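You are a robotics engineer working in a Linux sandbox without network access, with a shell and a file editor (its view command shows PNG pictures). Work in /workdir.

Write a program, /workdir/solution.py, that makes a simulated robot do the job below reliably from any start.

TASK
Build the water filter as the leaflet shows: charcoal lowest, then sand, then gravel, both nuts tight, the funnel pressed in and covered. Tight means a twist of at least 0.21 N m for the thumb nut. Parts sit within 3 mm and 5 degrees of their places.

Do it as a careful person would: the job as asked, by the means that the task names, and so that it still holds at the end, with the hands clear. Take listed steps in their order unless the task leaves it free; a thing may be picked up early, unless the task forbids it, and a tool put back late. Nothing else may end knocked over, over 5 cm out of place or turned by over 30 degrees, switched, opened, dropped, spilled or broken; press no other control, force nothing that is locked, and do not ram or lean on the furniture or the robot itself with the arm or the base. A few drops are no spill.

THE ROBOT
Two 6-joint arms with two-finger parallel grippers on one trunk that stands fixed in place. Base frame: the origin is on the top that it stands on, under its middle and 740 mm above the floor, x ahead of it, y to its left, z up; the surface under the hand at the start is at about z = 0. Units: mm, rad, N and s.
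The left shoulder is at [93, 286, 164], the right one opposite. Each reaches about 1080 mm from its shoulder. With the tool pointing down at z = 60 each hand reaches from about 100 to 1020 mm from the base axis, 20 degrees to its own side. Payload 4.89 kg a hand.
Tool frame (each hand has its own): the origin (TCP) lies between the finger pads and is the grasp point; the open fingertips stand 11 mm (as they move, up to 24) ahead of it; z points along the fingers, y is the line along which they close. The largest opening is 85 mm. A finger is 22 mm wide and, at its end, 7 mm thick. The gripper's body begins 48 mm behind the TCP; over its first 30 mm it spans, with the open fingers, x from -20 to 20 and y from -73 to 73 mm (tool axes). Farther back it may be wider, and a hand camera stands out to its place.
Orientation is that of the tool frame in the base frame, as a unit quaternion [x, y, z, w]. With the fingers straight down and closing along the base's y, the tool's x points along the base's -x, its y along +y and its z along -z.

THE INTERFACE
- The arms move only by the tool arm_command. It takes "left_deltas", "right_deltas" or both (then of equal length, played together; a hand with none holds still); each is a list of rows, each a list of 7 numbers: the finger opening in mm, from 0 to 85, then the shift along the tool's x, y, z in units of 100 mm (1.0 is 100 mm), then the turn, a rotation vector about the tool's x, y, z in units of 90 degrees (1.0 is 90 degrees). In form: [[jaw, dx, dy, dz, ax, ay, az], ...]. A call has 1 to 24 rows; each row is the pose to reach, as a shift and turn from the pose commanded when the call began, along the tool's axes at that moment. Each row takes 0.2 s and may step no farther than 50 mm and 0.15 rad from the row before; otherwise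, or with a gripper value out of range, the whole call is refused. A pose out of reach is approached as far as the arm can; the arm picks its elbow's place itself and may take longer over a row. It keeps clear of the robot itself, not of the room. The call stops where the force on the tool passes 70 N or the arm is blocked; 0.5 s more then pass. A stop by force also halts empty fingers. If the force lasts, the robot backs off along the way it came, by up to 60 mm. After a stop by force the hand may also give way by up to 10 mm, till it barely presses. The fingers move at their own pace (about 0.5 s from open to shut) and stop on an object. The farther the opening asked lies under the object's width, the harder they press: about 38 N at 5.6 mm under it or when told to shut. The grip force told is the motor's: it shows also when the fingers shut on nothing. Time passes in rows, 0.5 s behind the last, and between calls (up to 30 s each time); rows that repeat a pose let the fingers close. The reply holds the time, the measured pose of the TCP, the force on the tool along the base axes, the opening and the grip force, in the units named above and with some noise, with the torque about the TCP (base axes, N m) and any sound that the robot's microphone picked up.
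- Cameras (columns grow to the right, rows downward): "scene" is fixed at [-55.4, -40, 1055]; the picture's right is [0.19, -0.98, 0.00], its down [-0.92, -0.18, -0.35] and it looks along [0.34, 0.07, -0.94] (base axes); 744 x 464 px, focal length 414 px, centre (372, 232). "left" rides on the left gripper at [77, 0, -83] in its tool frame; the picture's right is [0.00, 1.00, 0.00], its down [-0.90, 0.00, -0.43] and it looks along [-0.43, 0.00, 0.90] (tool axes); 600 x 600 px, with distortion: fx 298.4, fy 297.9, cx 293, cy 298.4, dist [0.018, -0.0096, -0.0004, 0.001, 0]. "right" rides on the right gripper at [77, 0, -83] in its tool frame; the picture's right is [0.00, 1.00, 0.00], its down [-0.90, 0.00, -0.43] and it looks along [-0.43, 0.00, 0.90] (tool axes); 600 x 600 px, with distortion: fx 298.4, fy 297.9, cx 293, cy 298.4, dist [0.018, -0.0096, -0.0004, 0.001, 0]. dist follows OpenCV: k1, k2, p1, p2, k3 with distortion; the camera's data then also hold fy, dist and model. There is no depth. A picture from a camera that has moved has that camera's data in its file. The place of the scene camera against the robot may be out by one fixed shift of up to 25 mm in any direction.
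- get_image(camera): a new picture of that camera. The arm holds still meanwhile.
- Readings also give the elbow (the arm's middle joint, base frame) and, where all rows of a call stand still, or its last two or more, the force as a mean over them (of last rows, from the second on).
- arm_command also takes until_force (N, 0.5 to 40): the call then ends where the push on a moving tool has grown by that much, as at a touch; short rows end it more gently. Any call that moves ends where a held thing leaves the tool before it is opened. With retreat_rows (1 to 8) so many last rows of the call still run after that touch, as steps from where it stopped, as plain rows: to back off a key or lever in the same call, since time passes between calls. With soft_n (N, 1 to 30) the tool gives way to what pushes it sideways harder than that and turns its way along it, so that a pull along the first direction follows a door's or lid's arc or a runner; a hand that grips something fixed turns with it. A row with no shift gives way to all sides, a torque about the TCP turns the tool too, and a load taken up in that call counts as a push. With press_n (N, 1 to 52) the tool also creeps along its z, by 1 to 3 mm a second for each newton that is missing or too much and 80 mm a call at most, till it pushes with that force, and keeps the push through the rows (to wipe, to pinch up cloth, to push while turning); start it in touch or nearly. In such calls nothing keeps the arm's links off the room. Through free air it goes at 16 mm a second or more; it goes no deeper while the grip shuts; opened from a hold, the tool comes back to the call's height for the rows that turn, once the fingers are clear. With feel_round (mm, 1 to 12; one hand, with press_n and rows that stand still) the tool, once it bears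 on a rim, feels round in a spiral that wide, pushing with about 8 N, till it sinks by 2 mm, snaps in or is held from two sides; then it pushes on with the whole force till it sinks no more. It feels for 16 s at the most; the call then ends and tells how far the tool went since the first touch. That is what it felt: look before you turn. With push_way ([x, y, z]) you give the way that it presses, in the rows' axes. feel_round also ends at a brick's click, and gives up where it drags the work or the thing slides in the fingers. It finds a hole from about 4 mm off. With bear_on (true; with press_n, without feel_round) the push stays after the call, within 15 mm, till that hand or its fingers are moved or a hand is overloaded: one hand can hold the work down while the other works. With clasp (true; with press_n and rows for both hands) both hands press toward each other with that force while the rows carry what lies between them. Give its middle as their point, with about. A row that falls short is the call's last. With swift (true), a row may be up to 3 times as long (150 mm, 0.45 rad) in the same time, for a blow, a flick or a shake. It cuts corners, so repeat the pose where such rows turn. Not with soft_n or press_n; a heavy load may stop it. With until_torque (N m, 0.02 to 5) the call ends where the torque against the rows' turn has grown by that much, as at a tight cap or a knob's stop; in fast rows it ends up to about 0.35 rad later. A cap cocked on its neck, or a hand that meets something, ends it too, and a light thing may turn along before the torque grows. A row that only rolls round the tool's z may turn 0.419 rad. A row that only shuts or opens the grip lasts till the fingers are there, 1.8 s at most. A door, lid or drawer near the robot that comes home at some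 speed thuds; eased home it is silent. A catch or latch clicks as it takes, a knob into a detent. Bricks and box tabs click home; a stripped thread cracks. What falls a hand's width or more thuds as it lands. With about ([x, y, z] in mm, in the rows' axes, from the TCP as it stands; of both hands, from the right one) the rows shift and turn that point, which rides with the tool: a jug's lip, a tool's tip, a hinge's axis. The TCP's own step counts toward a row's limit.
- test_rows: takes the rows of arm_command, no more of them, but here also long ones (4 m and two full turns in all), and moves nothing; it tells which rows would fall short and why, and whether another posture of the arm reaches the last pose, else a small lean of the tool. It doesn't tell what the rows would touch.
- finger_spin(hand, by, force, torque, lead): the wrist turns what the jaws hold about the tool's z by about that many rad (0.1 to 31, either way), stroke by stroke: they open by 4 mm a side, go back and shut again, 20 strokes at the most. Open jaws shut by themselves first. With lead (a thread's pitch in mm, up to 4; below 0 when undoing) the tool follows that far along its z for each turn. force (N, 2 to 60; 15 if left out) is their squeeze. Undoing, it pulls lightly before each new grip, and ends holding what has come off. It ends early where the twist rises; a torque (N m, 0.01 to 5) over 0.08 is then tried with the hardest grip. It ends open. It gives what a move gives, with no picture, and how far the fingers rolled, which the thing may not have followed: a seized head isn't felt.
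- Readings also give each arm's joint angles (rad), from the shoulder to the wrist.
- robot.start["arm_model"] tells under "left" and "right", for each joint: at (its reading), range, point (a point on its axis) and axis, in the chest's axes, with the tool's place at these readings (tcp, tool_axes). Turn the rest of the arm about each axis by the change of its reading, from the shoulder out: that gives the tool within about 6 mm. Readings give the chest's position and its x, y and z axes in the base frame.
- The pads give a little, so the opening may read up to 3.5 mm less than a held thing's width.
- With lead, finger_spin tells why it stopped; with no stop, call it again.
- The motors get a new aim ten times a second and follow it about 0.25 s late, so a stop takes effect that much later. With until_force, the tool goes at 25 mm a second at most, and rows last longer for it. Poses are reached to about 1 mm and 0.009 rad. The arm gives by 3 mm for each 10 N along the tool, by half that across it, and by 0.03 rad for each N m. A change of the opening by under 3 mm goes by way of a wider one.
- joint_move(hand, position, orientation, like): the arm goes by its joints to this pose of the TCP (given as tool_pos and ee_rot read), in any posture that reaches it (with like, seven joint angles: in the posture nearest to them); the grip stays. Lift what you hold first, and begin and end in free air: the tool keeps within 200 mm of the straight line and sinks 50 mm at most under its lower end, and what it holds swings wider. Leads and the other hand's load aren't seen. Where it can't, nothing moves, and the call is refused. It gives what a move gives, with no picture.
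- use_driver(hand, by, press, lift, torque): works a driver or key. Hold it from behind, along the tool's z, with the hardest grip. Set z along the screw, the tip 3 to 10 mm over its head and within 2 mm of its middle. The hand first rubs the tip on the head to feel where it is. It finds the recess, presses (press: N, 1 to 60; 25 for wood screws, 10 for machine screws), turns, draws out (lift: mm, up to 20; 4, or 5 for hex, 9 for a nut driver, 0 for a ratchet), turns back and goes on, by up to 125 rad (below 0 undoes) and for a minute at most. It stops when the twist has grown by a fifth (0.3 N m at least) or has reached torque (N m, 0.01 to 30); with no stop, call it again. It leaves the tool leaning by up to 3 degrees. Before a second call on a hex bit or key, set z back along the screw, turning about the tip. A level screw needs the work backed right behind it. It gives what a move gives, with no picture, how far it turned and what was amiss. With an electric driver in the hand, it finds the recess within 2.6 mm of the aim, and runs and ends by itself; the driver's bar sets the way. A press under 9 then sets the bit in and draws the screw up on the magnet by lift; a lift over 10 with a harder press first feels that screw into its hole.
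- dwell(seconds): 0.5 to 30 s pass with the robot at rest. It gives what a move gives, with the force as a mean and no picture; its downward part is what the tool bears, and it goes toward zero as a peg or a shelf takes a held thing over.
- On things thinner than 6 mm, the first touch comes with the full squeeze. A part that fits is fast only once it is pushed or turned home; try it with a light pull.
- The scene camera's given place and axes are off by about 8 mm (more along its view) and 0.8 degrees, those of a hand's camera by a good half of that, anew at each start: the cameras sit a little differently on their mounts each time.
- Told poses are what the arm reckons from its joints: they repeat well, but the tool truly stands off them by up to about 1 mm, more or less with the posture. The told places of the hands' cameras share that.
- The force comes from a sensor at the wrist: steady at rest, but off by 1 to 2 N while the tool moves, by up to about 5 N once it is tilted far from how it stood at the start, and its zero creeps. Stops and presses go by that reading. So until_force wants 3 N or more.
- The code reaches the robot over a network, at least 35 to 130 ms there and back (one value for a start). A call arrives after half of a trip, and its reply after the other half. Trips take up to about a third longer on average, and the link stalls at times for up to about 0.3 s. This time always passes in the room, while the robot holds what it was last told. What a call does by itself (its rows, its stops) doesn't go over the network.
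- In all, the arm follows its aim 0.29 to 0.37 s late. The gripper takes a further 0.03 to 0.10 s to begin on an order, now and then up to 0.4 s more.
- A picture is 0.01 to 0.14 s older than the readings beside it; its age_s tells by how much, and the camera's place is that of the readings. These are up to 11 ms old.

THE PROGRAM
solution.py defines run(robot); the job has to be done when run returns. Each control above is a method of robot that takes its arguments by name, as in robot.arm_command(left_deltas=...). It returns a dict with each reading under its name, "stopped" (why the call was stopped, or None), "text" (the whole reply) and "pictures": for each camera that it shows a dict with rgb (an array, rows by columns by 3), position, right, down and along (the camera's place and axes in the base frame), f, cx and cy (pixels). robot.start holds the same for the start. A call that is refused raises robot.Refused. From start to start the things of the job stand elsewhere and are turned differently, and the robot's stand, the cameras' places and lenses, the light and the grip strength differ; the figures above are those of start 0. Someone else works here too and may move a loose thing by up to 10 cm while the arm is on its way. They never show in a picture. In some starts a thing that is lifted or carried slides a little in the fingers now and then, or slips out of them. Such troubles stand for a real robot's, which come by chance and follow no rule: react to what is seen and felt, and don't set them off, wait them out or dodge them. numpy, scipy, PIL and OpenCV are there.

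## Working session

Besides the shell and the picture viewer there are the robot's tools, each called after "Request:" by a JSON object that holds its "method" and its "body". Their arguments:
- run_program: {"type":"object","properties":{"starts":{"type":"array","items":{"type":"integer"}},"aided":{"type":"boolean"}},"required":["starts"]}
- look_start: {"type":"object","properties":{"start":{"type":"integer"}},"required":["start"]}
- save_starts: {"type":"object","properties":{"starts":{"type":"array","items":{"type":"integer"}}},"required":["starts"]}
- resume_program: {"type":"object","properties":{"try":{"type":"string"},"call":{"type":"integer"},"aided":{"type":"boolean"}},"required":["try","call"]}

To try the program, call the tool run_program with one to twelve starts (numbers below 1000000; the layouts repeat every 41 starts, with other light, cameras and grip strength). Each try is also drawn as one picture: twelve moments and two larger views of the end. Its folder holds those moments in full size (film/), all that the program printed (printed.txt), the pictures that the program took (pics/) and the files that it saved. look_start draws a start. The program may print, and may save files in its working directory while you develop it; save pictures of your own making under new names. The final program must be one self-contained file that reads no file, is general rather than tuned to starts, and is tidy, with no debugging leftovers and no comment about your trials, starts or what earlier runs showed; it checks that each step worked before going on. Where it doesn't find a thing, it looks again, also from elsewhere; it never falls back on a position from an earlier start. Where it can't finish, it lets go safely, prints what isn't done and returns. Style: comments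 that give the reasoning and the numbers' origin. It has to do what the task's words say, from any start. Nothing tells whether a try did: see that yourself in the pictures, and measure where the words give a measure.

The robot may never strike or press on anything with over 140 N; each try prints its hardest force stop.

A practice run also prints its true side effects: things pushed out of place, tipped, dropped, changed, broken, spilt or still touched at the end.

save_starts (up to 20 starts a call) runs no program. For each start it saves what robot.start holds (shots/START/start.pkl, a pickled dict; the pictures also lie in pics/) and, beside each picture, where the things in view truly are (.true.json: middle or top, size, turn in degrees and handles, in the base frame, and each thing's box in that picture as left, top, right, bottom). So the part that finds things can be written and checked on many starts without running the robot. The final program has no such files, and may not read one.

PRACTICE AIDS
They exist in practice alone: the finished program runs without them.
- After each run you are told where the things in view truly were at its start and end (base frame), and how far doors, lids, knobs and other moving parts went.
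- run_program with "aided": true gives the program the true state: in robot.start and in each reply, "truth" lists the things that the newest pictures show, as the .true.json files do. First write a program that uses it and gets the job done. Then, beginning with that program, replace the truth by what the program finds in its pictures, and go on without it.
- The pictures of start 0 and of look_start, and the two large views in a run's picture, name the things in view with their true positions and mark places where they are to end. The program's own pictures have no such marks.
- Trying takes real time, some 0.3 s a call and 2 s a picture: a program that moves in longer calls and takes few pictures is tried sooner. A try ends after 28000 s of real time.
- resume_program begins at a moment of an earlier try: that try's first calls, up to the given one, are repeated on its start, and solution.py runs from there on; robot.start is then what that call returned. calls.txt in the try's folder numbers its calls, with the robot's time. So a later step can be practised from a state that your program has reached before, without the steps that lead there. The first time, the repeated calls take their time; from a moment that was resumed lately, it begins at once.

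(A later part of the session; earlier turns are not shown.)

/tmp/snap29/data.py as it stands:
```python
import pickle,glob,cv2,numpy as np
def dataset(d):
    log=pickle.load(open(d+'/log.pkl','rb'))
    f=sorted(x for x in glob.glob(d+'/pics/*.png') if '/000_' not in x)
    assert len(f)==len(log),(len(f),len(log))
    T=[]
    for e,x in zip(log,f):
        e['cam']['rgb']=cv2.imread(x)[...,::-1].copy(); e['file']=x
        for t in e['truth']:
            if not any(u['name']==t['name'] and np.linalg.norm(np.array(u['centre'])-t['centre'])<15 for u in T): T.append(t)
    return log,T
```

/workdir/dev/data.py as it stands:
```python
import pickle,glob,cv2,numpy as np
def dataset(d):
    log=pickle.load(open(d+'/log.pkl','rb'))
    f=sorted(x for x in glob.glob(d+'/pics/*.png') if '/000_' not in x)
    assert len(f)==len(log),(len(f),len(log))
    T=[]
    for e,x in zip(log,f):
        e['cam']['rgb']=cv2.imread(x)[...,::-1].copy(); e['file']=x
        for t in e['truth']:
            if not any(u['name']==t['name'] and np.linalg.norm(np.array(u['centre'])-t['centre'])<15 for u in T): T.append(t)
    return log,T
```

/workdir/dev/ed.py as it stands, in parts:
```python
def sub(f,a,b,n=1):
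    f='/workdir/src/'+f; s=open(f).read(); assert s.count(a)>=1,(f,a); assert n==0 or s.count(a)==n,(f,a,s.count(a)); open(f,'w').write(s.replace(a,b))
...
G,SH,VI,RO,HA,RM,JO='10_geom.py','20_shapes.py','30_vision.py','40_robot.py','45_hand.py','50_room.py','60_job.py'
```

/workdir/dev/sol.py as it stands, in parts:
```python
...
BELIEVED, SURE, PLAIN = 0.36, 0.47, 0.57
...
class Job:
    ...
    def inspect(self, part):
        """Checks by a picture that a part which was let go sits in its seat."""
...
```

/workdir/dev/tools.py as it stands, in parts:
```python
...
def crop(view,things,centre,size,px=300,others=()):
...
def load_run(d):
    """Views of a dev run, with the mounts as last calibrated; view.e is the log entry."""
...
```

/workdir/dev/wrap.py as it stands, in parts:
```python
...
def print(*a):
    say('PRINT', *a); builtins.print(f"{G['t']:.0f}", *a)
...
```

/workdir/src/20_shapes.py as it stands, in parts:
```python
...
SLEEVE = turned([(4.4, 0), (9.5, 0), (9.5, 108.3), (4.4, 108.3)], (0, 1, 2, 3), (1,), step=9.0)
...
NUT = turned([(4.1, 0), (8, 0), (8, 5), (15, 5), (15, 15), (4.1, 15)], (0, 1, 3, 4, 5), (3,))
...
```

```bash
cd /workdir; cat src/60_job.py
```

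```text
# ---------------------------------------------------------------------------------------------
# The job: each part is looked at, gripped, looked at in the hand, built in and looked at again.
# ---------------------------------------------------------------------------------------------

# Where the left hand takes its pictures, as x, y and yaw; the right hand mirrors them. The first
# six show nearly all of the table from three or more sides, the others its ends and corners.
VIEWPOINTS = (((290, 300, -150), (290, 300, -90), (360, 160, -60), (430, 230, -30), (290, 230, 90),
               (290, 300, 120)),
              ((330, 520, 140), (420, 520, 60), (480, 400, 0), (480, 60, 0), (300, 120, -120),
               (330, 60, -170)))
HOVER = 90.0        # this far behind a grip, the part is in the middle of the hand's picture
LIFT = 35.0         # takes a sleeve off its peg
PITCH = 1.25        # of the rods' M8 thread
TORQUE = 0.3        # the task's 0.21 N m, with a margin for the wrist sensor's errors
TRIES = 20


@dataclass
class Grip:
    hand: Hand
    width: float
    opening: int        # on the way to it
    pose: np.ndarray    # of the tool in the part's frame
    bite: float
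    prospect: float = 0


def fouls(part, tool, opening):
    """Whether the hand, at this pose in the part's frame, would pass through the part."""
    return Thing(gripper(opening), tool).distance(part.shape.skin).min() < 0


def bite(part, tool, width):
    """How far the part reaches in between the 22 mm wide pads, at the one that has less of it."""
    x, y, z = apply(inverse(tool), part.shape.skin).T
    pads = ((abs(x) < 11) & (side * y > width / 2 - 4) for side in (1, -1))
    return min((tip_reach(width) - z[at_pad]).max(initial=0) for at_pad in pads)


def floor_gap(tool, opening):
    return apply(tool, gripper(opening).skin)[:, 2].min()


def best_release(part, held, width):
    """The best tilt at which a part can be let go on the table at the origin, and the tool's pose
    for that. held is the part's pose in the tool's frame. It may fall the last 10 mm."""
    if apply(held, part.shape.middle)[2] < -15:
        return None, None       # It lies back along the hand, and would fall on it.
    closing = unit(held[1, :3] * FLAT)
    for tilt in part.releases:
        attitudes = (turn(*closing * tilt * DEG), turn(*closing * -tilt * DEG))
        tool = min((grounded(part.shape, a) @ a @ inverse(held) for a in attitudes), key=lambda t: t[2, 2])
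        lift = max(ROOM - floor_gap(tool, round(width)), 0)
        if tool[2, 2] < -0.15 and lift < 10:
            return tilt, shift(0, 0, lift) @ tool
    return None, None


class Job:
    def __init__(self, robot):
        self.robot = robot
        self.hands = (Hand(robot, 'left', 1), Hand(robot, 'right', -1))
        self.hand = self.hands[0]
        self.table = Table()
        self.in_doubt = True        # whether things may be other than the last survey showed
        self.fastened, self.failed_grips = set(), []
        self.first_nut = None       # that nut, the hand that tightened it and its pose in the stand's frame

    # ----- Getting about -----

    def room(self, hand, opening, load=None, but=None):
        other = next(h for h in self.hands if h is not hand)
        return Clearance(hand, other, self.table, opening, load, but)

    def travel(self, goal, opening=None):
        """Takes the hand to the goal. An empty one opens as told once it is clear of things."""
        hand = self.hand
        room = self.room(hand, opening or hand.opening, hand.load)
        way = room.way_to(goal)
        if not way:
            raise Setback('there is no free way')
        if room.opening != hand.opening:
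            hand.move(*way[:2])
            hand.jaw, way = float(room.opening), way[2:]
        if room.headroom(goal) > 0:
            hand.move(*way)
            return
        hand.move(*way[:-2])
        if hand.probe(*way[-2:]):
            raise Setback('the hand met something on its way down')

    def park(self):
        self.travel(self.hand.linkage.tool(PARKED))

    def work_with(self, hand):
        if hand is not self.hand:
            self.park()
            self.hand = hand

    def begin(self):
        """The hands start close over the leaflet: up first, then each to its own side."""
        for hand in self.hands:
            top = hand.over(400 - hand.aim[2, 3])
            hand.move(top, top, downward(450, hand.side * 450, 400))
        self.hand = self.hands[1]
        self.work_with(self.hands[0])

    # ----- Looking -----

    def survey(self):
        """Takes stock of the table, and from further places if the part that is due does not turn up."""
        views = []
        for viewpoints in VIEWPOINTS * 2:
            thorough = viewpoints is VIEWPOINTS[1]
            views = views if thorough else []
            self.table.relief = Relief()
            for hand in sorted(self.hands, key=lambda h: h is not self.hand):
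                self.work_with(hand)
                for x, y, yaw in viewpoints:
                    self.travel(downward(x, hand.side * y, 330, hand.side * yaw * DEG, -0.25), 85)
                    views.append(hand.look())
            try:
                self.table.take_stock(list(views), thorough)
            except Setback as setback:
                print(setback)
                continue
            if self.table.due in self.table.loose:
                self.in_doubt = False
                return
        raise Lost(f'the {self.table.due.name} is not to be seen')

    def sight_loose(self, part):
        """Looks at a loose part from close by. One picture tells little of its height and tilt, so
        those stay as the survey found them. Returns whether it lies about as it was thought to."""
        table = self.table
        before = table.loose[part]
        yaw = 0.04 if part.shape.period or math.sin(before.tilt) > 0.01 else 0
        views = [self.hand.look()]
        seen = locate(part.shape, [before.pose], views, (4, 4, 0, 0, 0, yaw), table.things(part))
        seen = right_way_round(seen, views)
        # A lost plate must fit better than the parts holder's rails do.
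        least = 0.5 if part.shape.period and part in table.taken_from else 0.8 * BELIEVED
        if seen.score < max(0.6 * before.score, least):
            table.doubt(part)
            raise Setback('it is not where it was')
        table.loose[part] = Thing(seen.shape, seen.pose, before.score)
        return norm(seen.middle - before.middle) < 6 and seen.pose[:3, 2] @ before.pose[:3, 2] > 0

    def sight_load(self, part):
        """Sees the held part and the stand in one picture. Returns the stand as seen."""
        hand = self.hand
        view = hand.look()
        # Between the pads a part can only move in their plane, or turn about its round boss.
        pinch = view.tool @ shift(0, 0, tip_reach(hand.held_width) - 8)
        spin = 0.1 if part.shape.period else 0
        # How deep it sits is known from the grip, and only a plate shows a small tilt.
        tilt = 0.015 if part.shape.period else 0
        seen = locate(part.shape, [view.tool @ hand.load.pose], [view], (2.5, 1, 0, 0, tilt, spin), frame=pinch)
        # That it has slid in the fingers is believed only where it fits plainly better. A sleeve's
        # mirroring sides can feign even that, by 5 mm and 5 degrees.
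        if part.shape is not SLEEVE or seen.score < 0.8 * BELIEVED:
            slid = locate(part.shape, [seen.pose], [view], (4, 1, 4, 0, 0.04, spin), frame=pinch)
            seen = slid if slid.score > seen.score + 0.08 else seen
        if seen.score < 0.8 * BELIEVED:
            raise Setback('it does not lie in the fingers as it should')
        hand.load = Thing(part.shape, inverse(view.tool) @ seen.pose, seen.score)
        return self.table.sight_stand([view], [seen])

    # ----- Taking a part and putting it by -----

    @staticmethod
    def clear_height(part):
        """How far over its place of rest the part is well clear of the rods and of the filter."""
        return max(ROD_TOP - part.seat[1] - part.thread, part.entry) + 28

    def best_seat(self, hand, part, held, width):
        """The room that the hand has at the best of the part's places of rest, and that place.
        held is the part's pose in the tool's frame. All of the filter stands upright, so the way
        down is nowhere narrower than at its end."""
        if part.thread and angle_between(held[:3, 2], -UP) > 2.5 * DEG:
            return 0, None      # The wrist can only screw it down about the tool's own axis.
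        if part.shape.period and width > part.holds[0].width + 5:
            return 0, None      # A plate that is held by its edges hides the stand.
        room, options = self.room(hand, width + 8, but=part), []
        for seat in part.seats(part.thread):
            tool = self.table.stand.pose @ seat @ inverse(held)
            # A hand that leans by over 35 degrees has the stand hidden behind its load.
            if tool[2, 2] > -0.82:
                continue
            stops = tool, tool @ shift(0, 0, -BACK_OFF), shift(0, 0, self.clear_height(part)) @ tool
            gap = room.least_gap(stops)
            risk = max(map(room.risk, stops)) if gap > ROOM else math.inf
            if risk < RISKY:
                options.append((min(gap, 12) - 0.3 * abs(hand.linkage.joints(tool)[5]) - risk / 2, gap, seat))
        return max(options, key=lambda option: option[0])[1:] if options else (0, None)

    def grips(self, part, thing, holds, leans):
        """The grips that the part's own shape and the ground under it allow, lying as this thing
        does. Each comes with its kind: those of a kind differ only by the turn of a round part."""
        ground = max(thing.skin[:, 2].min(), 0) if part.shape.period == 0 else 0
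        for hold, lean in itertools.product(holds, leans):
            # A part that lies may roll, and its place is less sure.
            opening = round(min(hold.width + (14 if thing.tilt < 35 * DEG else 24), 85))
            for spin in hold.spins:
                tool = thing.pose @ hold.grip(spin, lean * DEG)
                lift = max(ground + 1.2 - floor_gap(tool, round(hold.width)), 0)
                grip = inverse(thing.pose) @ shift(0, 0, lift) @ tool
                if tool[2, 2] > -0.4 or lift > 12 or fouls(part, grip, round(hold.width + 14)):
                    continue
                depth = bite(part, grip, hold.width)
                for hand in self.hands if depth > 2 else ():
                    kind = hand, hold, lean, spin * part.shape.period
                    yield Grip(hand, hold.width, opening, grip, depth), kind

    def prospect(self, part, thing, grip):
        """What a grip is worth for what comes after it: over 0 if the part can go straight to its
        seat, less if it must be put by first, and under -20 if that brings it no nearer to upright."""
        gap = self.best_seat(grip.hand, part, inverse(grip.pose), grip.width)[0]
        if gap:
            # A camera that looks along a plate sees little of the stand past it.
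            return 6 + 2 * min(gap, 10) - 4 * (part.shape.period > 0 and abs(grip.pose[0, 0]) > 0.85)
        tilt = best_release(part, inverse(grip.pose), grip.width)[0]
        if tilt is None:
            return -math.inf
        return -6 * part.releases.index(tilt) - 20 * (tilt > max(thing.tilt / DEG - 20, 0))

    def can_leave(self, part, thing, grip):
        """Whether the hand can get to the grip, and away again with the part."""
        tool = thing.pose @ grip.pose
        hover, lifted = tool @ shift(0, 0, -HOVER), shift(0, 0, LIFT) @ tool
        laden = self.room(grip.hand, grip.width, Thing(part.shape, inverse(grip.pose)), but=part)
        return (self.room(grip.hand, grip.opening, but=part).slips_past(tool, hover)
                and self.room(grip.hand, grip.opening).way_out(hover) is not None
                and laden.slips_past(tool, lifted) and laden.way_out(lifted) is not None)

    def plan_grip(self, part, thing):
        """The best grip for the part, lying as this thing does, or None. One along its axis will
        mostly do; leaning ones reach a part that is hemmed in, and turn over one that has fallen."""
        options, prospects = [], {}
        for holds, leans in ((part.holds[:1], [0]), (part.holds, range(-180, 180, 15))):
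            for grip, kind in self.grips(part, thing, holds, leans):
                hand, tool = grip.hand, thing.pose @ grip.pose
                room = self.room(hand, grip.opening, but=part)
                gap = room.least_gap(tool @ shift(0, 0, -back) for back in (0, HOVER / 2, HOVER))
                risk = room.risk(tool) if gap > ROOM else math.inf
                if risk > RISKY:
                    continue
                if kind not in prospects:
                    prospects[kind] = self.prospect(part, thing, grip)
                grip.prospect = prospects[kind]
                risk += 8 * sum(alike(tool, failed, 0.4, 10) for failed in self.failed_grips)
                # Other things being equal: a good hold, the hand at work, joints at ease, little lean.
                _, _, elbow, _, _, roll = hand.linkage.joints(tool)
                ease = (4 * (grip.width == part.holds[0].width) + 2 * min(grip.bite, 5.5) + 2 * (hand is self.hand)
                        - 0.3 * abs(roll) - 10 * max(1.2 - elbow, 0)
                        - 4 * tool[2, 2] - 7 * angle_between(grip.pose[:3, 2], -UP))
                if grip.prospect > -math.inf:
                    options.append((grip.prospect + min(gap, 12) - risk + ease, risk, grip))
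            options.sort(key=lambda option: -option[0])
            _, risk, grip = next((o for o in options[:40] if self.can_leave(part, thing, o[2])), (0, 0, None))
            if grip and grip.prospect > 0 and risk < 2:
                break
        return grip

    def grasp(self, part):
        table = self.table
        for _ in range(3):
            grip = self.plan_grip(part, table.loose[part])
            if not grip:
                table.doubt(part)
                raise Setback('no hand can grip it where it lies')
            self.work_with(grip.hand)
            self.travel(table.loose[part].pose @ grip.pose @ shift(0, 0, -HOVER), grip.opening)
            if self.sight_loose(part):
                break
        else:
            raise Setback('it does not stay in one place')
        hand, tool = self.hand, table.loose[part].pose @ grip.pose
        hand.tare = hand.read('wrist_force')[2]
        # To get enough of a low boss or a plate's edge, the fingertips feel for the face or the table under it.
        boss = fouls(part, grip.pose @ shift(0, 0, 4), grip.opening)
        feel = 5 if boss or part.shape.period else 0
        hand.move(tool @ shift(0, 0, 15 - HOVER))
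        if hand.probe(tool @ shift(0, 0, -6)) or hand.probe(tool @ shift(0, 0, feel), step=1.0):
            # They come forward as they shut, so they first draw back by that much.
            forward = tip_reach(grip.width) - tip_reach(grip.opening)
            down = floor_gap(hand.aim, grip.opening) - floor_gap(hand.aim, round(grip.width))
            hand.move(hand.aim @ shift(0, 0, -forward - 0.5) if boss else hand.over(down + 0.5))
        short = -(inverse(tool) @ hand.aim)[2, 3]
        if short > 7 or not hand.shut(grip.width):
            hand.let_go(grip.opening)
            self.failed_grips.append(tool)
            table.doubt(part)
            raise Setback('the fingers did not get hold of it')
        table.lifted_from[part] = table.loose[part].pose
        table.take(part)
        hand.load = Thing(part.shape, shift(0, 0, 0 if boss else short) @ inverse(grip.pose))
        return grip

    def lift(self, part):
        """No part weighs half of 10 N, so a greater pull means that it is caught. A sleeve weighs 0.7 N,
        but if it jams on its peg it takes the parts holder along, and that makes 3.5 N or more."""
        hand = self.hand
        sleeve = Thing(SLEEVE, hand.aim @ hand.load.pose)
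        on_peg = part.shape is SLEEVE and sleeve.tilt < 35 * DEG
        if on_peg and sleeve.tilt > 6 * DEG:
            foot = pose(sleeve.pose[:3, 3])
            hand.move(foot @ swing(sleeve.pose[:3, 2], UP) @ inverse(foot) @ hand.aim, step=5)
        start = hand.aim
        caught = hand.probe(hand.over(LIFT), force=10)
        if on_peg:
            hand.settle()
        if caught or on_peg and hand.weight() > 2.2:
            hand.probe(start, step=2, force=8)
            hand.let_go(hand.held_width + 8)
            raise Setback('it does not come free')

    def free_spots(self, part, release):
        """Tool poses that put the held part on a free place, the nearest to the table's middle first."""
        hand, relief = self.hand, self.table.relief
        room = self.room(hand, min(hand.held_width + 14, 85), hand.load)
        places, space = relief.free_places(room.things)
        worth = np.minimum(space - part.shape.reach, 35) - 0.15 * norm(places - (300, 0, 0))
        for k, place in enumerate(places[np.argsort(-worth)[:1200:12]]):
            options = []
            # Of the turns that do equally well, each place takes another.
            for spin in np.roll(SPINS, 5 * k):
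                tool = pose(place) @ turn(0, 0, spin) @ release
                gap = room.least_gap((tool, shift(0, 0, 50) @ tool, tool @ shift(0, 0, -BACK_OFF)))
                if gap > 2 * ROOM and room.risk(tool) < 2 and relief.depth(apply(tool, hand.load.skin)).max() < 1:
                    options.append((min(gap, 15) - room.risk(tool), tool))
            if options:
                yield max(options, key=lambda option: option[0])[1]

    def set_down(self, part):
        """Puts the held part by, upright if the grip allows, and where the next grip will get on."""
        hand, table = self.hand, self.table
        tilt, release = best_release(part, hand.load.pose, hand.held_width)
        if release is None:
            tilt, release = 180, grounded(part.shape, downward(0, 0, 0) @ hand.load.pose) @ downward(0, 0, 0)
        upright = tilt < 180 and tilt not in part.tilts

        def lying(tool):
            thing = Thing(part.shape, tool @ hand.load.pose)
            attitude = swing(thing.pose[:3, 2], UP) @ thing.pose if upright else thing.pose
            return Thing(part.shape, shift(*thing.middle[:2], 0) @ grounded(part.shape, attitude) @ attitude, SURE)

        def gets_on(tool):
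            grip = self.plan_grip(part, lying(tool))
            return grip and grip.prospect > (0 if upright else -20)

        room = self.room(hand, hand.opening, hand.load)
        spots, again = itertools.tee(itertools.islice(self.free_spots(part, release), 10))
        tool = next((spot for spot in itertools.chain(filter(gets_on, spots), again)
                     if room.way_to(shift(0, 0, 50) @ spot)), None)
        if tool is None:
            raise Setback('there is no free place to put it')
        self.travel(shift(0, 0, 50) @ tool)
        thing = lying(tool)
        self.put_down(50)
        table.loose[part] = thing
        # What is let go at a tilt topples, and a plate may tip over its boss.
        if tilt or part.shape.period:
            table.take(part)

    def put_down(self, height):
        """Lowers the load till it rests, about this far down, and lets go."""
        hand = self.hand
        if not hand.probe(hand.over(10 - height)):
            hand.probe(hand.over(-20), step=1.5)
        hand.let_go(hand.held_width + 14)

    # ----- Building it in -----

    def insert(self, part):
        """Lowers the held part to its place of rest. Returns False if the grip won't do for that."""
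        hand, table, clear = self.hand, self.table, self.clear_height(part)

        def over(height):
            return stand.pose @ shift(0, 0, height) @ seat @ inverse(hand.load.pose)

        # On the way the stand may be moved, or the part turn in the fingers: then plan anew.
        for _ in range(4):
            stand, seat = table.stand, self.best_seat(hand, part, hand.load.pose, hand.held_width)[1]
            if seat is None:
                return False
            self.travel(over(clear))
            stand = self.sight_load(part)
            if alike(over(clear), hand.aim, 0.04, 8) and self.room(hand, hand.opening + 8).gap(over(0)) > ROOM:
                break
        else:
            return False
        hand.move(over(clear - 10))
        if hand.probe(over(part.entry + 8)):
            raise Setback('it met something over its seat')
        for spiral in (4, 6, 8):
            stand = self.sight_load(part)
            hand.move(over(part.entry + 4), step=5)
            if self.lower(part, stand.pose @ seat, spiral):
                return True
            hand.move(hand.over(over(part.entry + 8)[2, 3] - hand.aim[2, 3]), step=10)
        raise Setback('it will not go into its seat')

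    def lower(self, part, rest, spiral):
        """Straight down, feeling round for the way in wherever it sticks. Returns whether it is home."""
        hand = self.hand

        def height():
            return (inverse(rest) @ hand.aim @ hand.load.pose)[2, 3]

        for _ in range(4):
            # Slowly where it meets the filter and where it comes home; on the rods it may rub.
            for level, step, force in ((part.entry - 6, 1.5, 4), (9, 5, 12), (-10, 1.5, 5)):
                if level < height() - 1 and hand.probe(hand.over(level - height()), step=step, force=force):
                    break
            else:
                raise Setback('nothing bears it in its seat')
            # A plain push comes first: to feel round where it is already in would drag the stand.
            stuck = height()
            if stuck > 2:
                hand.press(8)
            if height() < min(0.45 * part.entry, 5):
                return True
            if height() > stuck - 4 and hand.press(8, feel_round=spiral) and height() < min(part.entry - 2, 6):
                return True
            if height() > stuck - 2:
                break
        return False

    def tighten(self, part):
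        """A call screws the nut down by 4 mm at most; the fingertips keep that far over the plate."""
        hand = self.hand
        for _ in range(5):
            room = hand.aim[2, 3] - tip_reach(part.holds[0].width) - part.seat[1]
            if room < 5 and not hand.load:
                hand.move(hand.over(5 - room))
            if hand.screw(TORQUE, PITCH):
                return
        raise Setback('it does not come tight')

    def retighten(self):
        """The second nut may have drawn the plate down further, so the first gets the torque again."""
        nut, hand, place = self.first_nut
        tool = self.table.stand.pose @ place
        self.work_with(hand)
        self.travel(tool @ shift(0, 0, -BACK_OFF), round(nut.holds[0].width + 16))
        if hand.probe(tool):
            hand.let_go(hand.jaw)
            raise Setback('the hand met something on its way to the first nut')
        self.tighten(nut)
        hand.let_go(hand.jaw)
        self.first_nut = None

    def press_in(self):
        """Presses the funnel home, tries it with a light pull, and presses once more."""
        hand = self.hand
        for force in (18, 28):
            hand.press(force)
            holds = hand.probe(hand.over(5), step=0.6)
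            hand.press(force)
            if holds:
                return
        raise Setback('it does not stay in')

    def inspect(self, part):
        """Checks by a picture that a part which was let go sits in its seat."""
        table, view = self.table, self.hand.look()
        place = table.sight_stand([view], [Thing(part.shape, table.stand.pose @ part.seats()[0])]).pose
        expected = Thing(part.shape, place @ part.seats()[0])
        seen = fit(expected, [view], (2, 2, 3, 0.04, 0.04, 0), table.things(), (6, 3, 2, 1.5))
        # A sleeve's mirroring sides tell its place less well, but on its rod it can't be far out.
        allowed = 8 if part.shape is SLEEVE else 4
        if seen.score < 0.8 * BELIEVED or norm(seen.middle - expected.middle) > allowed or seen.tilt > 5 * DEG:
            raise Setback('it does not sit right')

    def advance(self, part):
        """Takes the part a step toward its seat. Returns whether it is built in."""
        height = self.table.height_in_seat(part)
        to_fasten = part.thread or part.shape is FUNNEL
        if abs(height) < 3 and (part in self.fastened or not to_fasten):
            self.table.take(part)
            return True
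        grip = self.grasp(part)
        if not -3 < height < part.thread + 3:
            self.fastened.discard(part)
            self.lift(part)
            if not self.insert(part):
                self.set_down(part)
                # If the grip was meant to do, the part may not have lain as it seemed to.
                self.in_doubt = grip.prospect > 0
                return False
        if part.thread:
            attitude = self.hand.aim[:3, :3]
            self.tighten(part)
            place = inverse(self.table.stand.pose) @ pose(self.hand.aim[:3, 3], attitude)
            self.first_nut = self.first_nut or (part, self.hand, place)
        elif to_fasten:
            self.press_in()
        self.fastened.add(part)
        self.hand.let_go(max(self.hand.jaw, self.hand.held_width + 8))
        self.inspect(part)
        return True

    def build(self):
        """Works on the part that is due, till all are built in or one has had all its tries."""
        table, tries = self.table, Counter()
        while table.due and tries[table.due] < TRIES:
            tries[table.due] += 1
            try:
                if self.hand.load:
                    self.set_down(table.due)
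                if self.in_doubt or table.due not in table.loose:
                    self.survey()
                if self.first_nut and not table.due.thread:
                    self.retighten()
                if self.advance(table.due):
                    table.build_in(table.due)
            except (Setback, self.robot.Refused) as setback:
                print(f'{table.due.name}: {setback}')
                self.in_doubt = True
            except Lost as loss:
                print(loss)
                return

    def finish(self):
        """Lets go of what is still held, where it comes to rest, and takes the hand away."""
        if self.hand.load:
            self.put_down(self.hand.aim[2, 3])
        self.park()


def run(robot):
    job = Job(robot)
    try:
        job.begin()
        job.build()
        job.finish()
    except (Setback, robot.Refused) as setback:
        print(f'The arms stay where they are: {setback}')
    left = [part.name for part in PARTS if part not in job.table.seated]
    print(f'Not done: {", ".join(left)}' if left else 'The filter is built.')
```

```bash
cd /workdir/dev; cat > e77.py <<'EOF'
from ed import *
sub(JO, """        # That it has slid in the fingers is believed only where it fits plainly better. A sleeve's
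        # mirroring sides can feign even that, by 5 mm and 5 degrees.
        if part.shape is not SLEEVE or seen.score < 0.8 * BELIEVED:""",
"""        # That it has slid in the fingers is believed only where it fits plainly better. The mirroring
        # sides of a sleeve or a nut can feign even that, by 5 mm and 5 degrees.
        if part.shape not in (SLEEVE, NUT) or seen.score < 0.8 * BELIEVED:""")
EOF
PYTHONPATH=/workdir/dev python3 e77.py; cd ..; dev/build.sh; grep -n "^NUT\|class Shape" -A3 src/20_shapes.py | head -30; cd dev; export OMP_NUM_THREADS=1
(ONLY="86" timeout 500 python3 t9.py 019_start9 2>&1 | tail -n 8; ONLY="62 75" timeout 500 python3 t9.py 021_start16 2>&1 | tail -n 12) > /tmp/a.txt &
(ONLY="40 53" timeout 500 python3 t9.py 014_start23 2>&1 | tail -n 12; ONLY="62" timeout 500 python3 t9.py 030_start73 2>&1 | tail -n 8) > /tmp/b.txt; wait; cut -c1-220 /tmp/a.txt /tmp/b.txt
```

```text
98:class Shape:
99-    """Solids with the edges and round flanks by which a camera knows them. period is the turn
100-    about z after which it looks the same, 0 for a round thing."""
101-
--
168:NUT = turned([(4.1, 0), (8, 0), (8, 5), (15, 5), (15, 15), (4.1, 15)], (0, 1, 3, 4, 5), (3,))
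169-FUNNEL = turned([(7.5, 0), (12, 0), (12, 9), (15.5, 9), (15.5, 12), (29, 32), (29, 52), (25.7, 52),
170-                 (25.7, 33), (7.5, 12)], (1, 3, 5, 6, 7), (1, 4, 5))
171-LID = turned([(0, 0), (25, 0), (25, 7.3), (29.5, 7.3), (29.5, 10.7), (7.7, 10.7), (7.7, 27), (0, 27)],
019_start9 sand 0.65 t0; top plate 0.74 t7; funnel 0.64 t0; nut 0.71 t0; nut 0.71 t0; charcoal 0.72 t0; gravel 0.69 t0; spout plate 0.75 t0; sleeve 0.61 t0; sleeve 0.56 t0; lid 0.76 t0; cup 0.75 t0
   n 12 cpu 90
      cands second sleeve []
  resurvey 86 ['second sleeve'] cpu 37 n 11
019_start9 
021_start16 sand 0.66 t0; top plate 0.67 t0; funnel 0.63 t0; nut 0.65 t0; nut 0.65 t0; charcoal 0.76 t0; gravel 0.62 t0; spout plate 0.78 t25; sleeve 0.52 t0; sleeve 0.52 t0; lid 0.70 t0; cup 0.64 t0
   n 12 cpu 94
      cands first sleeve [(0.59, [415.0, 443.0, 64.0], 25), (0.54, [133.0, 153.0, 142.0], 0)]
  resurvey 62 ['first sleeve'] cpu 19 n 12
021_start16 sleeve 0.39 ![415.2 443.1  64.2] err[-2.8 24.1  5.2] tilt 25/0
      cands first sleeve [(0.55, [133.0, 153.0, 142.0], 0), (0.44, [225.0, 387.0, 9.0], 90)]
  resurvey 75 ['first sleeve'] cpu 19 n 12
021_start16 sleeve 0.35 t0
014_start23 sand 0.70 t0; top plate 0.79 t0; funnel 0.72 t0; nut 0.66 t0; nut 0.38 ![ 156.7 -356.8   12.4] err[ 1.7 -1.8  4.4] tilt 0/0; charcoal 0.59 t0; gravel 0.60 t0; spout plate 0.77 t4; sleeve 0.58 t0; sleeve 0.54 
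   n 12 cpu 108
      cands second sleeve []
  resurvey 40 [] cpu 47 n 11
014_start23 top plate 0.72 t0; funnel 0.71 t0; nut 0.66 t0; nut 0.33 ![ 158.6 -355.8   16.4] err[ 3.6 -0.8  8.4] tilt 0/0; lid 0.50 t0
      cands second sleeve [(0.59, [334.0, -127.0, 9.0], 90)]
  resurvey 53 ['second sleeve'] cpu 24 n 12
014_start23 sleeve 0.39 t90
030_start73 sand 0.68 t0; top plate 0.75 t0; funnel 0.70 t0; nut 0.73 t0; nut 0.56 t0; charcoal 0.74 t0; gravel 0.63 t0; spout plate 0.70 t0; sleeve 0.53 t0; sleeve 0.53 t0; lid 0.72 t0; cup 0.68 t0
   n 12 cpu 97
      cands second sleeve [(0.73, [290.0, -11.0, 54.0], 0)]
  resurvey 62 ['second sleeve'] cpu 14 n 12
030_start73 sleeve 0.53 t0
```

```bash
cd /workdir/dev; cat t9.py; diff ../src_028/20_shapes.py ../src/20_shapes.py; sed -n 225,341p ../src/50_room.py
```

```text
"""t9.py run [max]: offline surveys on logged pictures; prints the candidates for lost parts"""
from tools import *
import sol
np.set_printoptions(precision=1,suppress=True,linewidth=200)
run=sys.argv[1]
def report(tb,T,only=None):
    out=[]
    for p,f in tb.loose.items():
        if only and p.name not in only: continue
        t=nearest(T,p.name,f.middle); e=f.middle-t['centre'] if t else np.ones(3)*999
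        bad=norm(e)>3.5 or abs(f.tilt/DEG-t['tilt'])>4
        out.append(f"{p.name.replace('first ','').replace('second ','')} {f.score:.2f}"+(f" !{f.middle} err{e} tilt {f.tilt/DEG:.0f}/{t and t['tilt']}" if bad else f" t{t['tilt']:.0f}"))
    print(run,'; '.join(out))
log,V=load_run(run); S=[V[i] for i in range(12)]; T=[t for v in S for t in v.e['truth']]
for v in S: v.lens.mount=v.lens.told
firsts=[i for i in range(12,len(log)) if log[i]['tag'].startswith('survey') and not log[i-1]['tag'].startswith('survey')][:int(sys.argv[2]) if sys.argv[2:] else 99]
if os.environ.get("ONLY"): firsts=[int(x) for x in os.environ["ONLY"].split()]
t0=time.time(); tb=Table(); tb.take_stock(S,len(S)>12); FIRST=dict(tb.loose); report(tb,T); print('   n',len(tb.loose),'cpu',round(time.time()-t0))
_d=sol.distinct
def distinct(t,o=()):
    r=_d(t,o); sol.LAST=r; return r
sol.distinct=distinct
_sf=Table.search_for
def sf(self,part,count,views,th):
    r=_sf(self,part,count,views,th); print('      cands',part.name,[(round(float(t.score),2),t.middle.round().tolist(),round(t.tilt/DEG)) for t in sol.LAST[:4]]); return r
Table.search_for=sf
for i in firsts:
    S=[V[k] for k in range(i,i+12)]; e=S[0].e; T=[t for v in S for t in v.e['truth']]
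    tb.seated=[NAMED[n] for n in e['seated']]; tb.stand=Thing(filter_shape(len(tb.seated)),e['stand'])
    tb.loose={NAMED[n]:Thing(NAMED[n].shape,P) for n,P in e['loose'].items()}
    miss=[p.name for p in PARTS if p not in tb.seated and p not in tb.loose]
    tb.taken_from={NAMED[n]:P for n,P in e['taken'].items()}; tb.lifted_from={NAMED[n]:P for n,P in e.get('lifted',e['taken']).items()}
    t0=time.time(); tb.take_stock(S,len(S)>12); print('  resurvey',i,miss,'cpu',round(time.time()-t0),'n',len(tb.loose)+len(tb.seated)); report(tb,T,miss)
165a166,167
> # When it stands on the table, they take on the wood's hue too; then only its upper end is grey.
> SLEEVE.core = np.float32([(0, 0, z) for z in (14, 41, 68, 90, *range(100, 108))])
                self.seated, self.stand = self.seated[:k], Thing(filter_shape(k), frame.pose)
                return

    def take_stock(self, views, thorough):
        """Confirms what is known, and searches for the rest. Views from all viewpoints make it thorough."""
        first_views = self.first_views or [copy.copy(view) for view in views]
        if not self.first_views:
            self.calibrate(views)
        self.sight_stand(views)
        self.first_views = first_views
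        self.recount(views)
        for part, thing in list(self.loose.items()):
            seen = settled(part.shape, part.hue, [thing.pose], views, self.things(part))
            if seen.score > max(0.75 * thing.score, 0.8 * BELIEVED):
                self.loose[part] = seen
            else:
                self.take(part)
        # Coloured parts come first, then the grey ones from the most to the least distinct.
        for name in ('sand', 'top plate', 'funnel', 'first nut', 'charcoal', 'spout plate', 'first sleeve',
                     'lid', 'cup'):
            kind = NAMED[name]
            missing = [part for part in PARTS if (part.shape, part.hue) == (kind.shape, kind.hue)
                       and part not in self.loose and part not in self.seated]
            if missing:
                found = self.search_for(missing[0], len(missing), views, thorough)
                if name == 'charcoal':
                    found.sort(key=lambda thing: filling_brightness(thing, views))
                    if len(found) == 1 and filling_brightness(found[0], views) > -0.9:
                        missing.reverse()
                self.loose.update(zip(missing, found))
        self.relief = Relief(views, self.things())
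        self.wall = self.relief.far_edge() + 10     # It stands 25 to 30 mm behind the table.

    def there_from_the_start(self, thing, views):
        before, now = (fit(thing, showing(pictures, thing), (1, 1, 1, 0, 0, 0)).score
                       for pictures in (self.first_views, views))
        return before > 0.75 * now

    def search_for(self, part, count, views, thorough):
        """The likeliest things of the part's kind."""
        shape, found = part.shape, []
        things = self.things() + [Thing(other.shape, self.stand.pose @ other.seats()[0]) for other in self.seated
                                  if other.shape is shape]
        lost = part in self.taken_from

        def note(thing, pictures, least, discount=0.0):
            # A part that has fallen shows its edges less well, but it stands out from the table.
            thing.score += 0.2 * standing_out(thing, part.hue, pictures) if lost else 0
            # A sleeve's ends show best, so one that slants can pass for an upright one in mid air.
            afloat = shape is SLEEVE and thing.tilt < 5 * DEG and 9 < thing.pose[2, 3] < 80
            if thing.score > max(least, PLAIN if lost and shape.period else 0) and not afloat:
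                found.append(thing)
            thing.score -= discount + sum(
                0.08 + 0.07 * (abs(thing.tilt - other.tilt) < 0.7) for other in self.letdowns
                if other.shape is shape and norm(thing.middle - other.middle) < 0.4 * shape.reach)

        def hunt(tilts, area, levels, pictures, least, discount=0.0):
            for tilt in tilts:
                for thing in search(shape, part.hue, resting(shape, tilt), grid(*area, 7, levels), pictures,
                                    things, 2 * count + 3):
                    # What has lain still all along is not the part that was in the hand.
                    if part not in self.lifted_from or not self.there_from_the_start(thing, views):
                        note(thing, pictures, least, discount)

        def enough(least):
            return sum(thing.score > least for thing in distinct(found, things)) >= count

        levels = levels_for(shape)
        if not lost:
            # Clutter easily passes for a lying part, so that needs more views and a better fit.
            hunt([0], TABLE_TOP, levels, views, BELIEVED)
            if thorough and not enough(BELIEVED):
                hunt(part.tilts, TABLE_TOP, levels, views, SURE)
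            return distinct(found, things)[:count]
        # A part that got away may be back in its place, or on the way into its seat.
        for place in (places[part] for places in (self.taken_from, self.lifted_from) if part in places):
            note(settled(shape, part.hue, [place], views, things), views, BELIEVED)
        if shape is SLEEVE and part in self.lifted_from:
            # If it fell back on its 22 mm peg, it may have jammed aslant near the top of that.
            slants = [self.lifted_from[part] @ shift(0, 0, 20) @ turn(0, 0, way) @ turn(tilt * DEG, 0, 0)
                      @ shift(0, 0, -6) for way in SPINS for tilt in (12, 18, 24)]
            slanted = locate(shape, slants, views, (2, 2, 3, 0.05, 0.05, 0), things, part.hue)
            if slanted.tilt > 8 * DEG:
                note(slanted, views, BELIEVED)
        way_in = np.array([self.stand.pose @ part.seats(height)[0]
                           for height in np.arange(0, part.thread + part.entry + 1, 2)])
        way_in = way_in[np.argsort(-rough_scores(shape, way_in, views))[:4]]
        note(settled(shape, part.hue, way_in, views, things, snug=shape is SLEEVE), views, BELIEVED)
        # Else it lies where the pictures have changed. Failing that, it is in the stand, or was
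        # overlooked. Till all viewpoints have been tried, only a plain sighting counts.
        news = [view.since(first, things) for view in views for first in self.first_views
                if view.lens is first.lens and alike(view.tool, first.tool, 0.05, 3)]
        tilts, least = (0, *part.tilts), SURE if thorough else PLAIN
        hunt(tilts, ALL_ROUND, levels, news, least - 0.1 * thorough)
        if not enough(SURE + 0.18):
            middle, ledges = self.stand.middle[:2], {12, 88, part.seat[1], ROD_TOP if shape.period else 12}
            hunt(tilts, (middle - 80, middle + 80), sorted(ledges), views, least, 0.1)
        if not enough(BELIEVED):
            hunt(tilts, TABLE_TOP, levels, views, least, 0.1)
        return [Thing(shape, thing.pose, max(thing.score - 0.2, 0)) for thing in distinct(found, things)[:count]]

    def take(self, part):
        self.taken_from[part] = self.loose.pop(part).pose

    def doubt(self, part):
        """Drops a sighting that the hand could not bear out, so that others come before it."""
        self.letdowns.append(self.loose[part])
        self.take(part)


def filling_brightness(cartridge, views):
    """A cartridge's top against its white nipple: charcoal gives about -1.3 and gravel -0.5."""
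    top, nipple = (apply(cartridge.pose, circle(r, z)[:, 0]) for r, z in ((20, 36), (9.3, 43)))
    return np.median([np.log(view.colours(top).mean() / view.colours(nipple).mean())
                      for view in views if view.shows(top).all()] or [0])
```

```bash
cd /workdir; grep -v "^ *$" runs/019_start9/printed.txt | cut -c1-200 | tail -n 40; echo; grep -v "^ *$" runs/014_start23/printed.txt | cut -c1-160 | grep -v "^ " | tail -n 30
```

```text
140 cup: it was let fall
328 spout plate: it was let fall
434 charcoal: the fingers did not get hold of it
551 charcoal: it was let fall
955 second sleeve: it was let fall
1164 top plate: the stand is not to be seen
1961 The filter is built.

486 second sleeve: nothing bears it in its seat
624 second sleeve: it left the fingers
768 second sleeve: the fingers did not get hold of it
876 second sleeve: the hand met something on its way down
975 second sleeve: stopped in row 3 (right hand): the arm was blocked (hand on something outside); the commanded pose is now the measured one
1100 second sleeve: there is no free way
1194 second sleeve: there is no free way
1352 second sleeve: the fingers did not get hold of it
1495 second sleeve: the fingers did not get hold of it
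1505 Not done: second sleeve, top plate, first nut, second nut, funnel, lid
```

```bash
cd /workdir/dev; export OMP_NUM_THREADS=1; cat > t68.py <<'EOF'
from tools import *
for run,i in (('019_start9',86),('014_start23',40)):
    log,V=load_run(run)
    S=[V[k] for k in range(i,i+12)]
    e=S[0].e
    print(run, e['seated'], list(e['loose']), list(e['taken']), [log[k]['tag'] for k in (i-2,i-1,i,i+11,i+12,i+13)])
    seen=set()
    for v in S:
        for t in v.e['truth']:
            if 'sleeve' in t['name'] or 'spacer' in t['name']:
                key=(t['name'],tuple(np.round(t['centre'])))
                if key not in seen:
                    seen.add(key); print('  ',key,t['tilt'])
    print('   stand',e['stand'][:3,3])
EOF
python3 t68.py
sed 's/^import sol$/import sol\nsol.SLEEVE.core=OLDCORE/' t9.py | sed 's/^from tools import \*/from tools import *\nimport sol as _s\nOLDCORE=_s.turned([(4.4, 0), (9.5, 0), (9.5, 108.3), (4.4, 108.3)], (0, 1, 2, 3), (1,), step=9.0).core/' > t9old.py
(ONLY="86" timeout 500 python3 t9old.py 019_start9 2>&1 | tail -n 3) > /tmp/a.txt &
(ONLY="40" timeout 500 python3 t9old.py 014_start23 2>&1 | tail -n 3) > /tmp/b.txt; wait; cut -c1-220 /tmp/a.txt /tmp/b.txt
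```

```text
019_start9 ['cup', 'spout plate', 'charcoal', 'sand', 'gravel', 'first sleeve'] ['top plate', 'funnel', 'first nut', 'second nut', 'lid'] ['cup', 'spout plate', 'charcoal', 'sand', 'gravel', 'first sleeve', 'second sleeve'] ['inspect:first sleeve', 'grasp:second sleeve', 'survey:second sleeve', 'survey:second sleeve', 'grasp:second sleeve', 'insert:second sleeve']
   ('spacer sleeve', (np.float64(341.0), np.float64(80.0), np.float64(142.0))) 0
   ('spacer sleeve', (np.float64(384.0), np.float64(80.0), np.float64(66.0))) 0
   stand [342.0535521  24.2679861   0.       ]
014_start23 ['cup', 'spout plate', 'charcoal', 'sand', 'gravel', 'first sleeve'] ['top plate', 'funnel', 'first nut', 'second nut', 'lid', 'second sleeve'] ['cup', 'spout plate', 'charcoal', 'sand', 'gravel', 'first sleeve', 'second sleeve'] ['insert:second sleeve', 'insert:second sleeve', 'survey:second sleeve', 'survey:second sleeve', 'grasp:second sleeve', 'survey:second sleeve']
   ('spacer sleeve', (np.float64(212.0), np.float64(-52.0), np.float64(142.0))) 0
   ('spacer sleeve', (np.float64(333.0), np.float64(21.0), np.float64(9.0))) 90
   stand [ 210.93448617 -107.50852148    0.        ]
      cands second sleeve []
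  resurvey 86 ['second sleeve'] cpu 40 n 11
019_start9 
      cands second sleeve []
  resurvey 40 [] cpu 49 n 11
014_start23 top plate 0.72 t0; funnel 0.71 t0; nut 0.66 t0; nut 0.33 ![ 158.6 -355.8   16.4] err[ 3.6 -0.8  8.4] tilt 0/0; lid 0.50 t0
```

```bash
cd /workdir/dev; export OMP_NUM_THREADS=1; cat > t69.py <<'EOF'
from tools import *
import cv2
log,V=load_run('019_start9')
S=[V[k] for k in range(86,98)]
e=S[0].e
print({k:np.round(v[:3,3]) for k,v in e['taken'].items()})
for t in log[0]['truth']+log[6]['truth']+log[3]['truth']+log[9]['truth']: 
    if 'sleeve' in t['name'] or 'holder' in t['name']: print(t['name'],np.round(t['centre']))
import inspect; print(inspect.getsource(crop))
EOF
python3 t69.py; sed -n 1,75p ../src/50_room.py
```

```text
{'cup': array([ 235., -190.,    0.]), 'spout plate': array([344.,  23.,  71.]), 'charcoal': array([ 495., -343.,    0.]), 'sand': array([ 351., -193.,    0.]), 'gravel': array([ 297., -291.,    0.]), 'first sleeve': array([332., 357.,   6.]), 'second sleeve': array([339., 309.,   8.])}
spacer sleeve [333. 356.  59.]
spacer sleeve [339. 306.  59.]
parts holder [258. 276.  14.]
spacer sleeve [333. 356.  59.]
spacer sleeve [339. 306.  59.]
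spacer sleeve [333. 356.  59.]
spacer sleeve [339. 306.  59.]
parts holder [258. 276.  14.]
spacer sleeve [333. 356.  59.]
spacer sleeve [339. 306.  59.]
def crop(view,things,centre,size,px=300,others=()):
    c=view.pixels(np.array(centre,float)); d=apply(inverse(view.camera),np.array(centre,float))[2]
    s=px/(size*298/d)
    M=np.array([[s,0,px/2-s*c[0]],[0,s,px/2-s*c[1]]])
    im=cv2.warpAffine(view.rgb,M,(px,px),flags=cv2.INTER_CUBIC)
    im=(255*np.clip(im/np.percentile(im,99.5),0,1)**0.8).astype(np.uint8)
    for t in things:
        p,_=visible_edges(t,view,others)
        for q in view.pixels(apply(t.pose,p)):
            q=M@[*q,1]; cv2.circle(im,(int(round(q[0])),int(round(q[1]))),1,(0,255,0),-1)
    return im

# ---------------------------------------------------------------------------------------------
# The parts in the leaflet's order, and the table with all that stands on it.
# ---------------------------------------------------------------------------------------------

SPINS = tuple(np.arange(24) * 15 * DEG)


@dataclass(frozen=True)
class Hold:
    """A place by which a part can be held: round unless it allows only some spins of the hand."""
    width: float
    height: float   # of that place in the part
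    depth: float    # how far past it the fingertips go
    along: float = 0.0
    spins: tuple = SPINS

    def grip(self, spin, lean):
        """A tool pose in the part's frame; with no lean the fingers point down the part's axis."""
        return downward(self.along, 0, self.height, spin, lean) @ shift(0, 0, self.depth - tip_reach(self.width))


@dataclass(eq=False)
class Part:
    name: str
    shape: Shape
    hue: int
    seat: tuple         # x and z of its foot in the stand's frame
    entry: float        # how far over its place of rest it first meets the filter
    holds: tuple        # best first
    tilts: tuple        # the tilts, in degrees, at which it can lie other than upright
    releases: tuple     # the tilts at which it may be let go on the table, best first
    thread: float = 0   # how far over its seat it comes to rest, to be screwed down from there

    def seats(self, height=0.0):
        """Its seat in the stand's frame, at each turn that it may have there."""
        x, z = self.seat
        return [shift(x, 0, z + height) @ turn(0, 0, a) for a in (SPINS[::12] if self.shape.period else SPINS)]


def plate_kind(shape, boss, mid_plane):
    """A plate's round boss leaves the hand free to turn clear of the rods. Its edges, near either
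    end, serve to turn it over."""
    edges = (Hold(54, mid_plane, 8, along, SPINS[::12]) for along in (-56, -32, 32, 56))
    return dict(shape=shape, holds=(boss, *edges), tilts=(180,), releases=(0, 30, 45, 60, 180))


# The seats follow from the parts' heights, stacked on the sole and on the rods' shoulders. Grips
# go as deep as the part or the 37 mm pads allow.
CAN_KIND = dict(tilts=(90, 180), releases=(0, 20, 90, 180))
CARTRIDGE_KIND = dict(shape=CARTRIDGE, entry=7, holds=(Hold(52, 23, 13),), **CAN_KIND)
SLEEVE_KIND = dict(shape=SLEEVE, entry=135, holds=tuple(Hold(20, z, 13) for z in (92, 60, 28)),
                   tilts=(90,), releases=(0, 90))
NUT_KIND = dict(shape=NUT, entry=11, holds=(Hold(30, 10, 6),), tilts=(90, 180), releases=(0, 90, 180), thread=7.5)
PARTS = (
    Part('cup', CUP, GREY, (0, 12), 6, (Hold(54, 39, 13),), **CAN_KIND),
    Part('spout plate', hue=GREY, seat=(0, 71), entry=143, **plate_kind(SPOUT_PLATE, Hold(24, 20.5, 3.2), 13)),
    Part('charcoal', hue=GREY, seat=(0, 88), **CARTRIDGE_KIND),
    Part('sand', hue=YELLOW, seat=(0, 124), **CARTRIDGE_KIND),
    Part('gravel', hue=GREY, seat=(0, 160), **CARTRIDGE_KIND),
    Part('first sleeve', hue=GREY, seat=(ROD_X, 88), **SLEEVE_KIND),
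    Part('second sleeve', hue=GREY, seat=(-ROD_X, 88), **SLEEVE_KIND),
    Part('top plate', hue=BLUE, seat=(0, 196.5), entry=26.5, **plate_kind(TOP_PLATE, Hold(32, 14, 5.3), 4)),
    Part('first nut', hue=YELLOW, seat=(ROD_X, 204.5), **NUT_KIND),
    Part('second nut', hue=YELLOW, seat=(-ROD_X, 204.5), **NUT_KIND),
    Part('funnel', FUNNEL, RED, (0, 205.8), 9, (Hold(58, 41, 13),), (62, 90, 180), (0, 62, 90, 180)),
    Part('lid', LID, GREY, (0, 250.5), 7.5, (Hold(16, 19, 7.5), Hold(59, 9, 8)), (145, 180),
         (0, 20, 40, 145, 180)),
)
NAMED = {part.name: part for part in PARTS}


@lru_cache(None)
def filter_shape(count):
    """The stand with so many parts built in, and those of its edges that mostly show from above."""
    members = [(STAND, 0, 0), *((part.shape, *part.seat) for part in PARTS[:count])]
```

```bash
cd /workdir/dev; export OMP_NUM_THREADS=1; cat > t69.py <<'EOF'
from tools import *
import cv2
log,V=load_run('019_start9')
S=[V[k] for k in range(86,98)]
ims=[crop(v,[],(384,80,66),300) for v in S]
Image.fromarray(np.vstack([np.hstack(ims[k:k+4]) for k in (0,4,8)])).save('/workdir/view/a.png')
EOF
sed -i 's/^import cv2/import cv2\nfrom PIL import Image/' t69.py; python3 t69.py
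```

```text
(no output)
```

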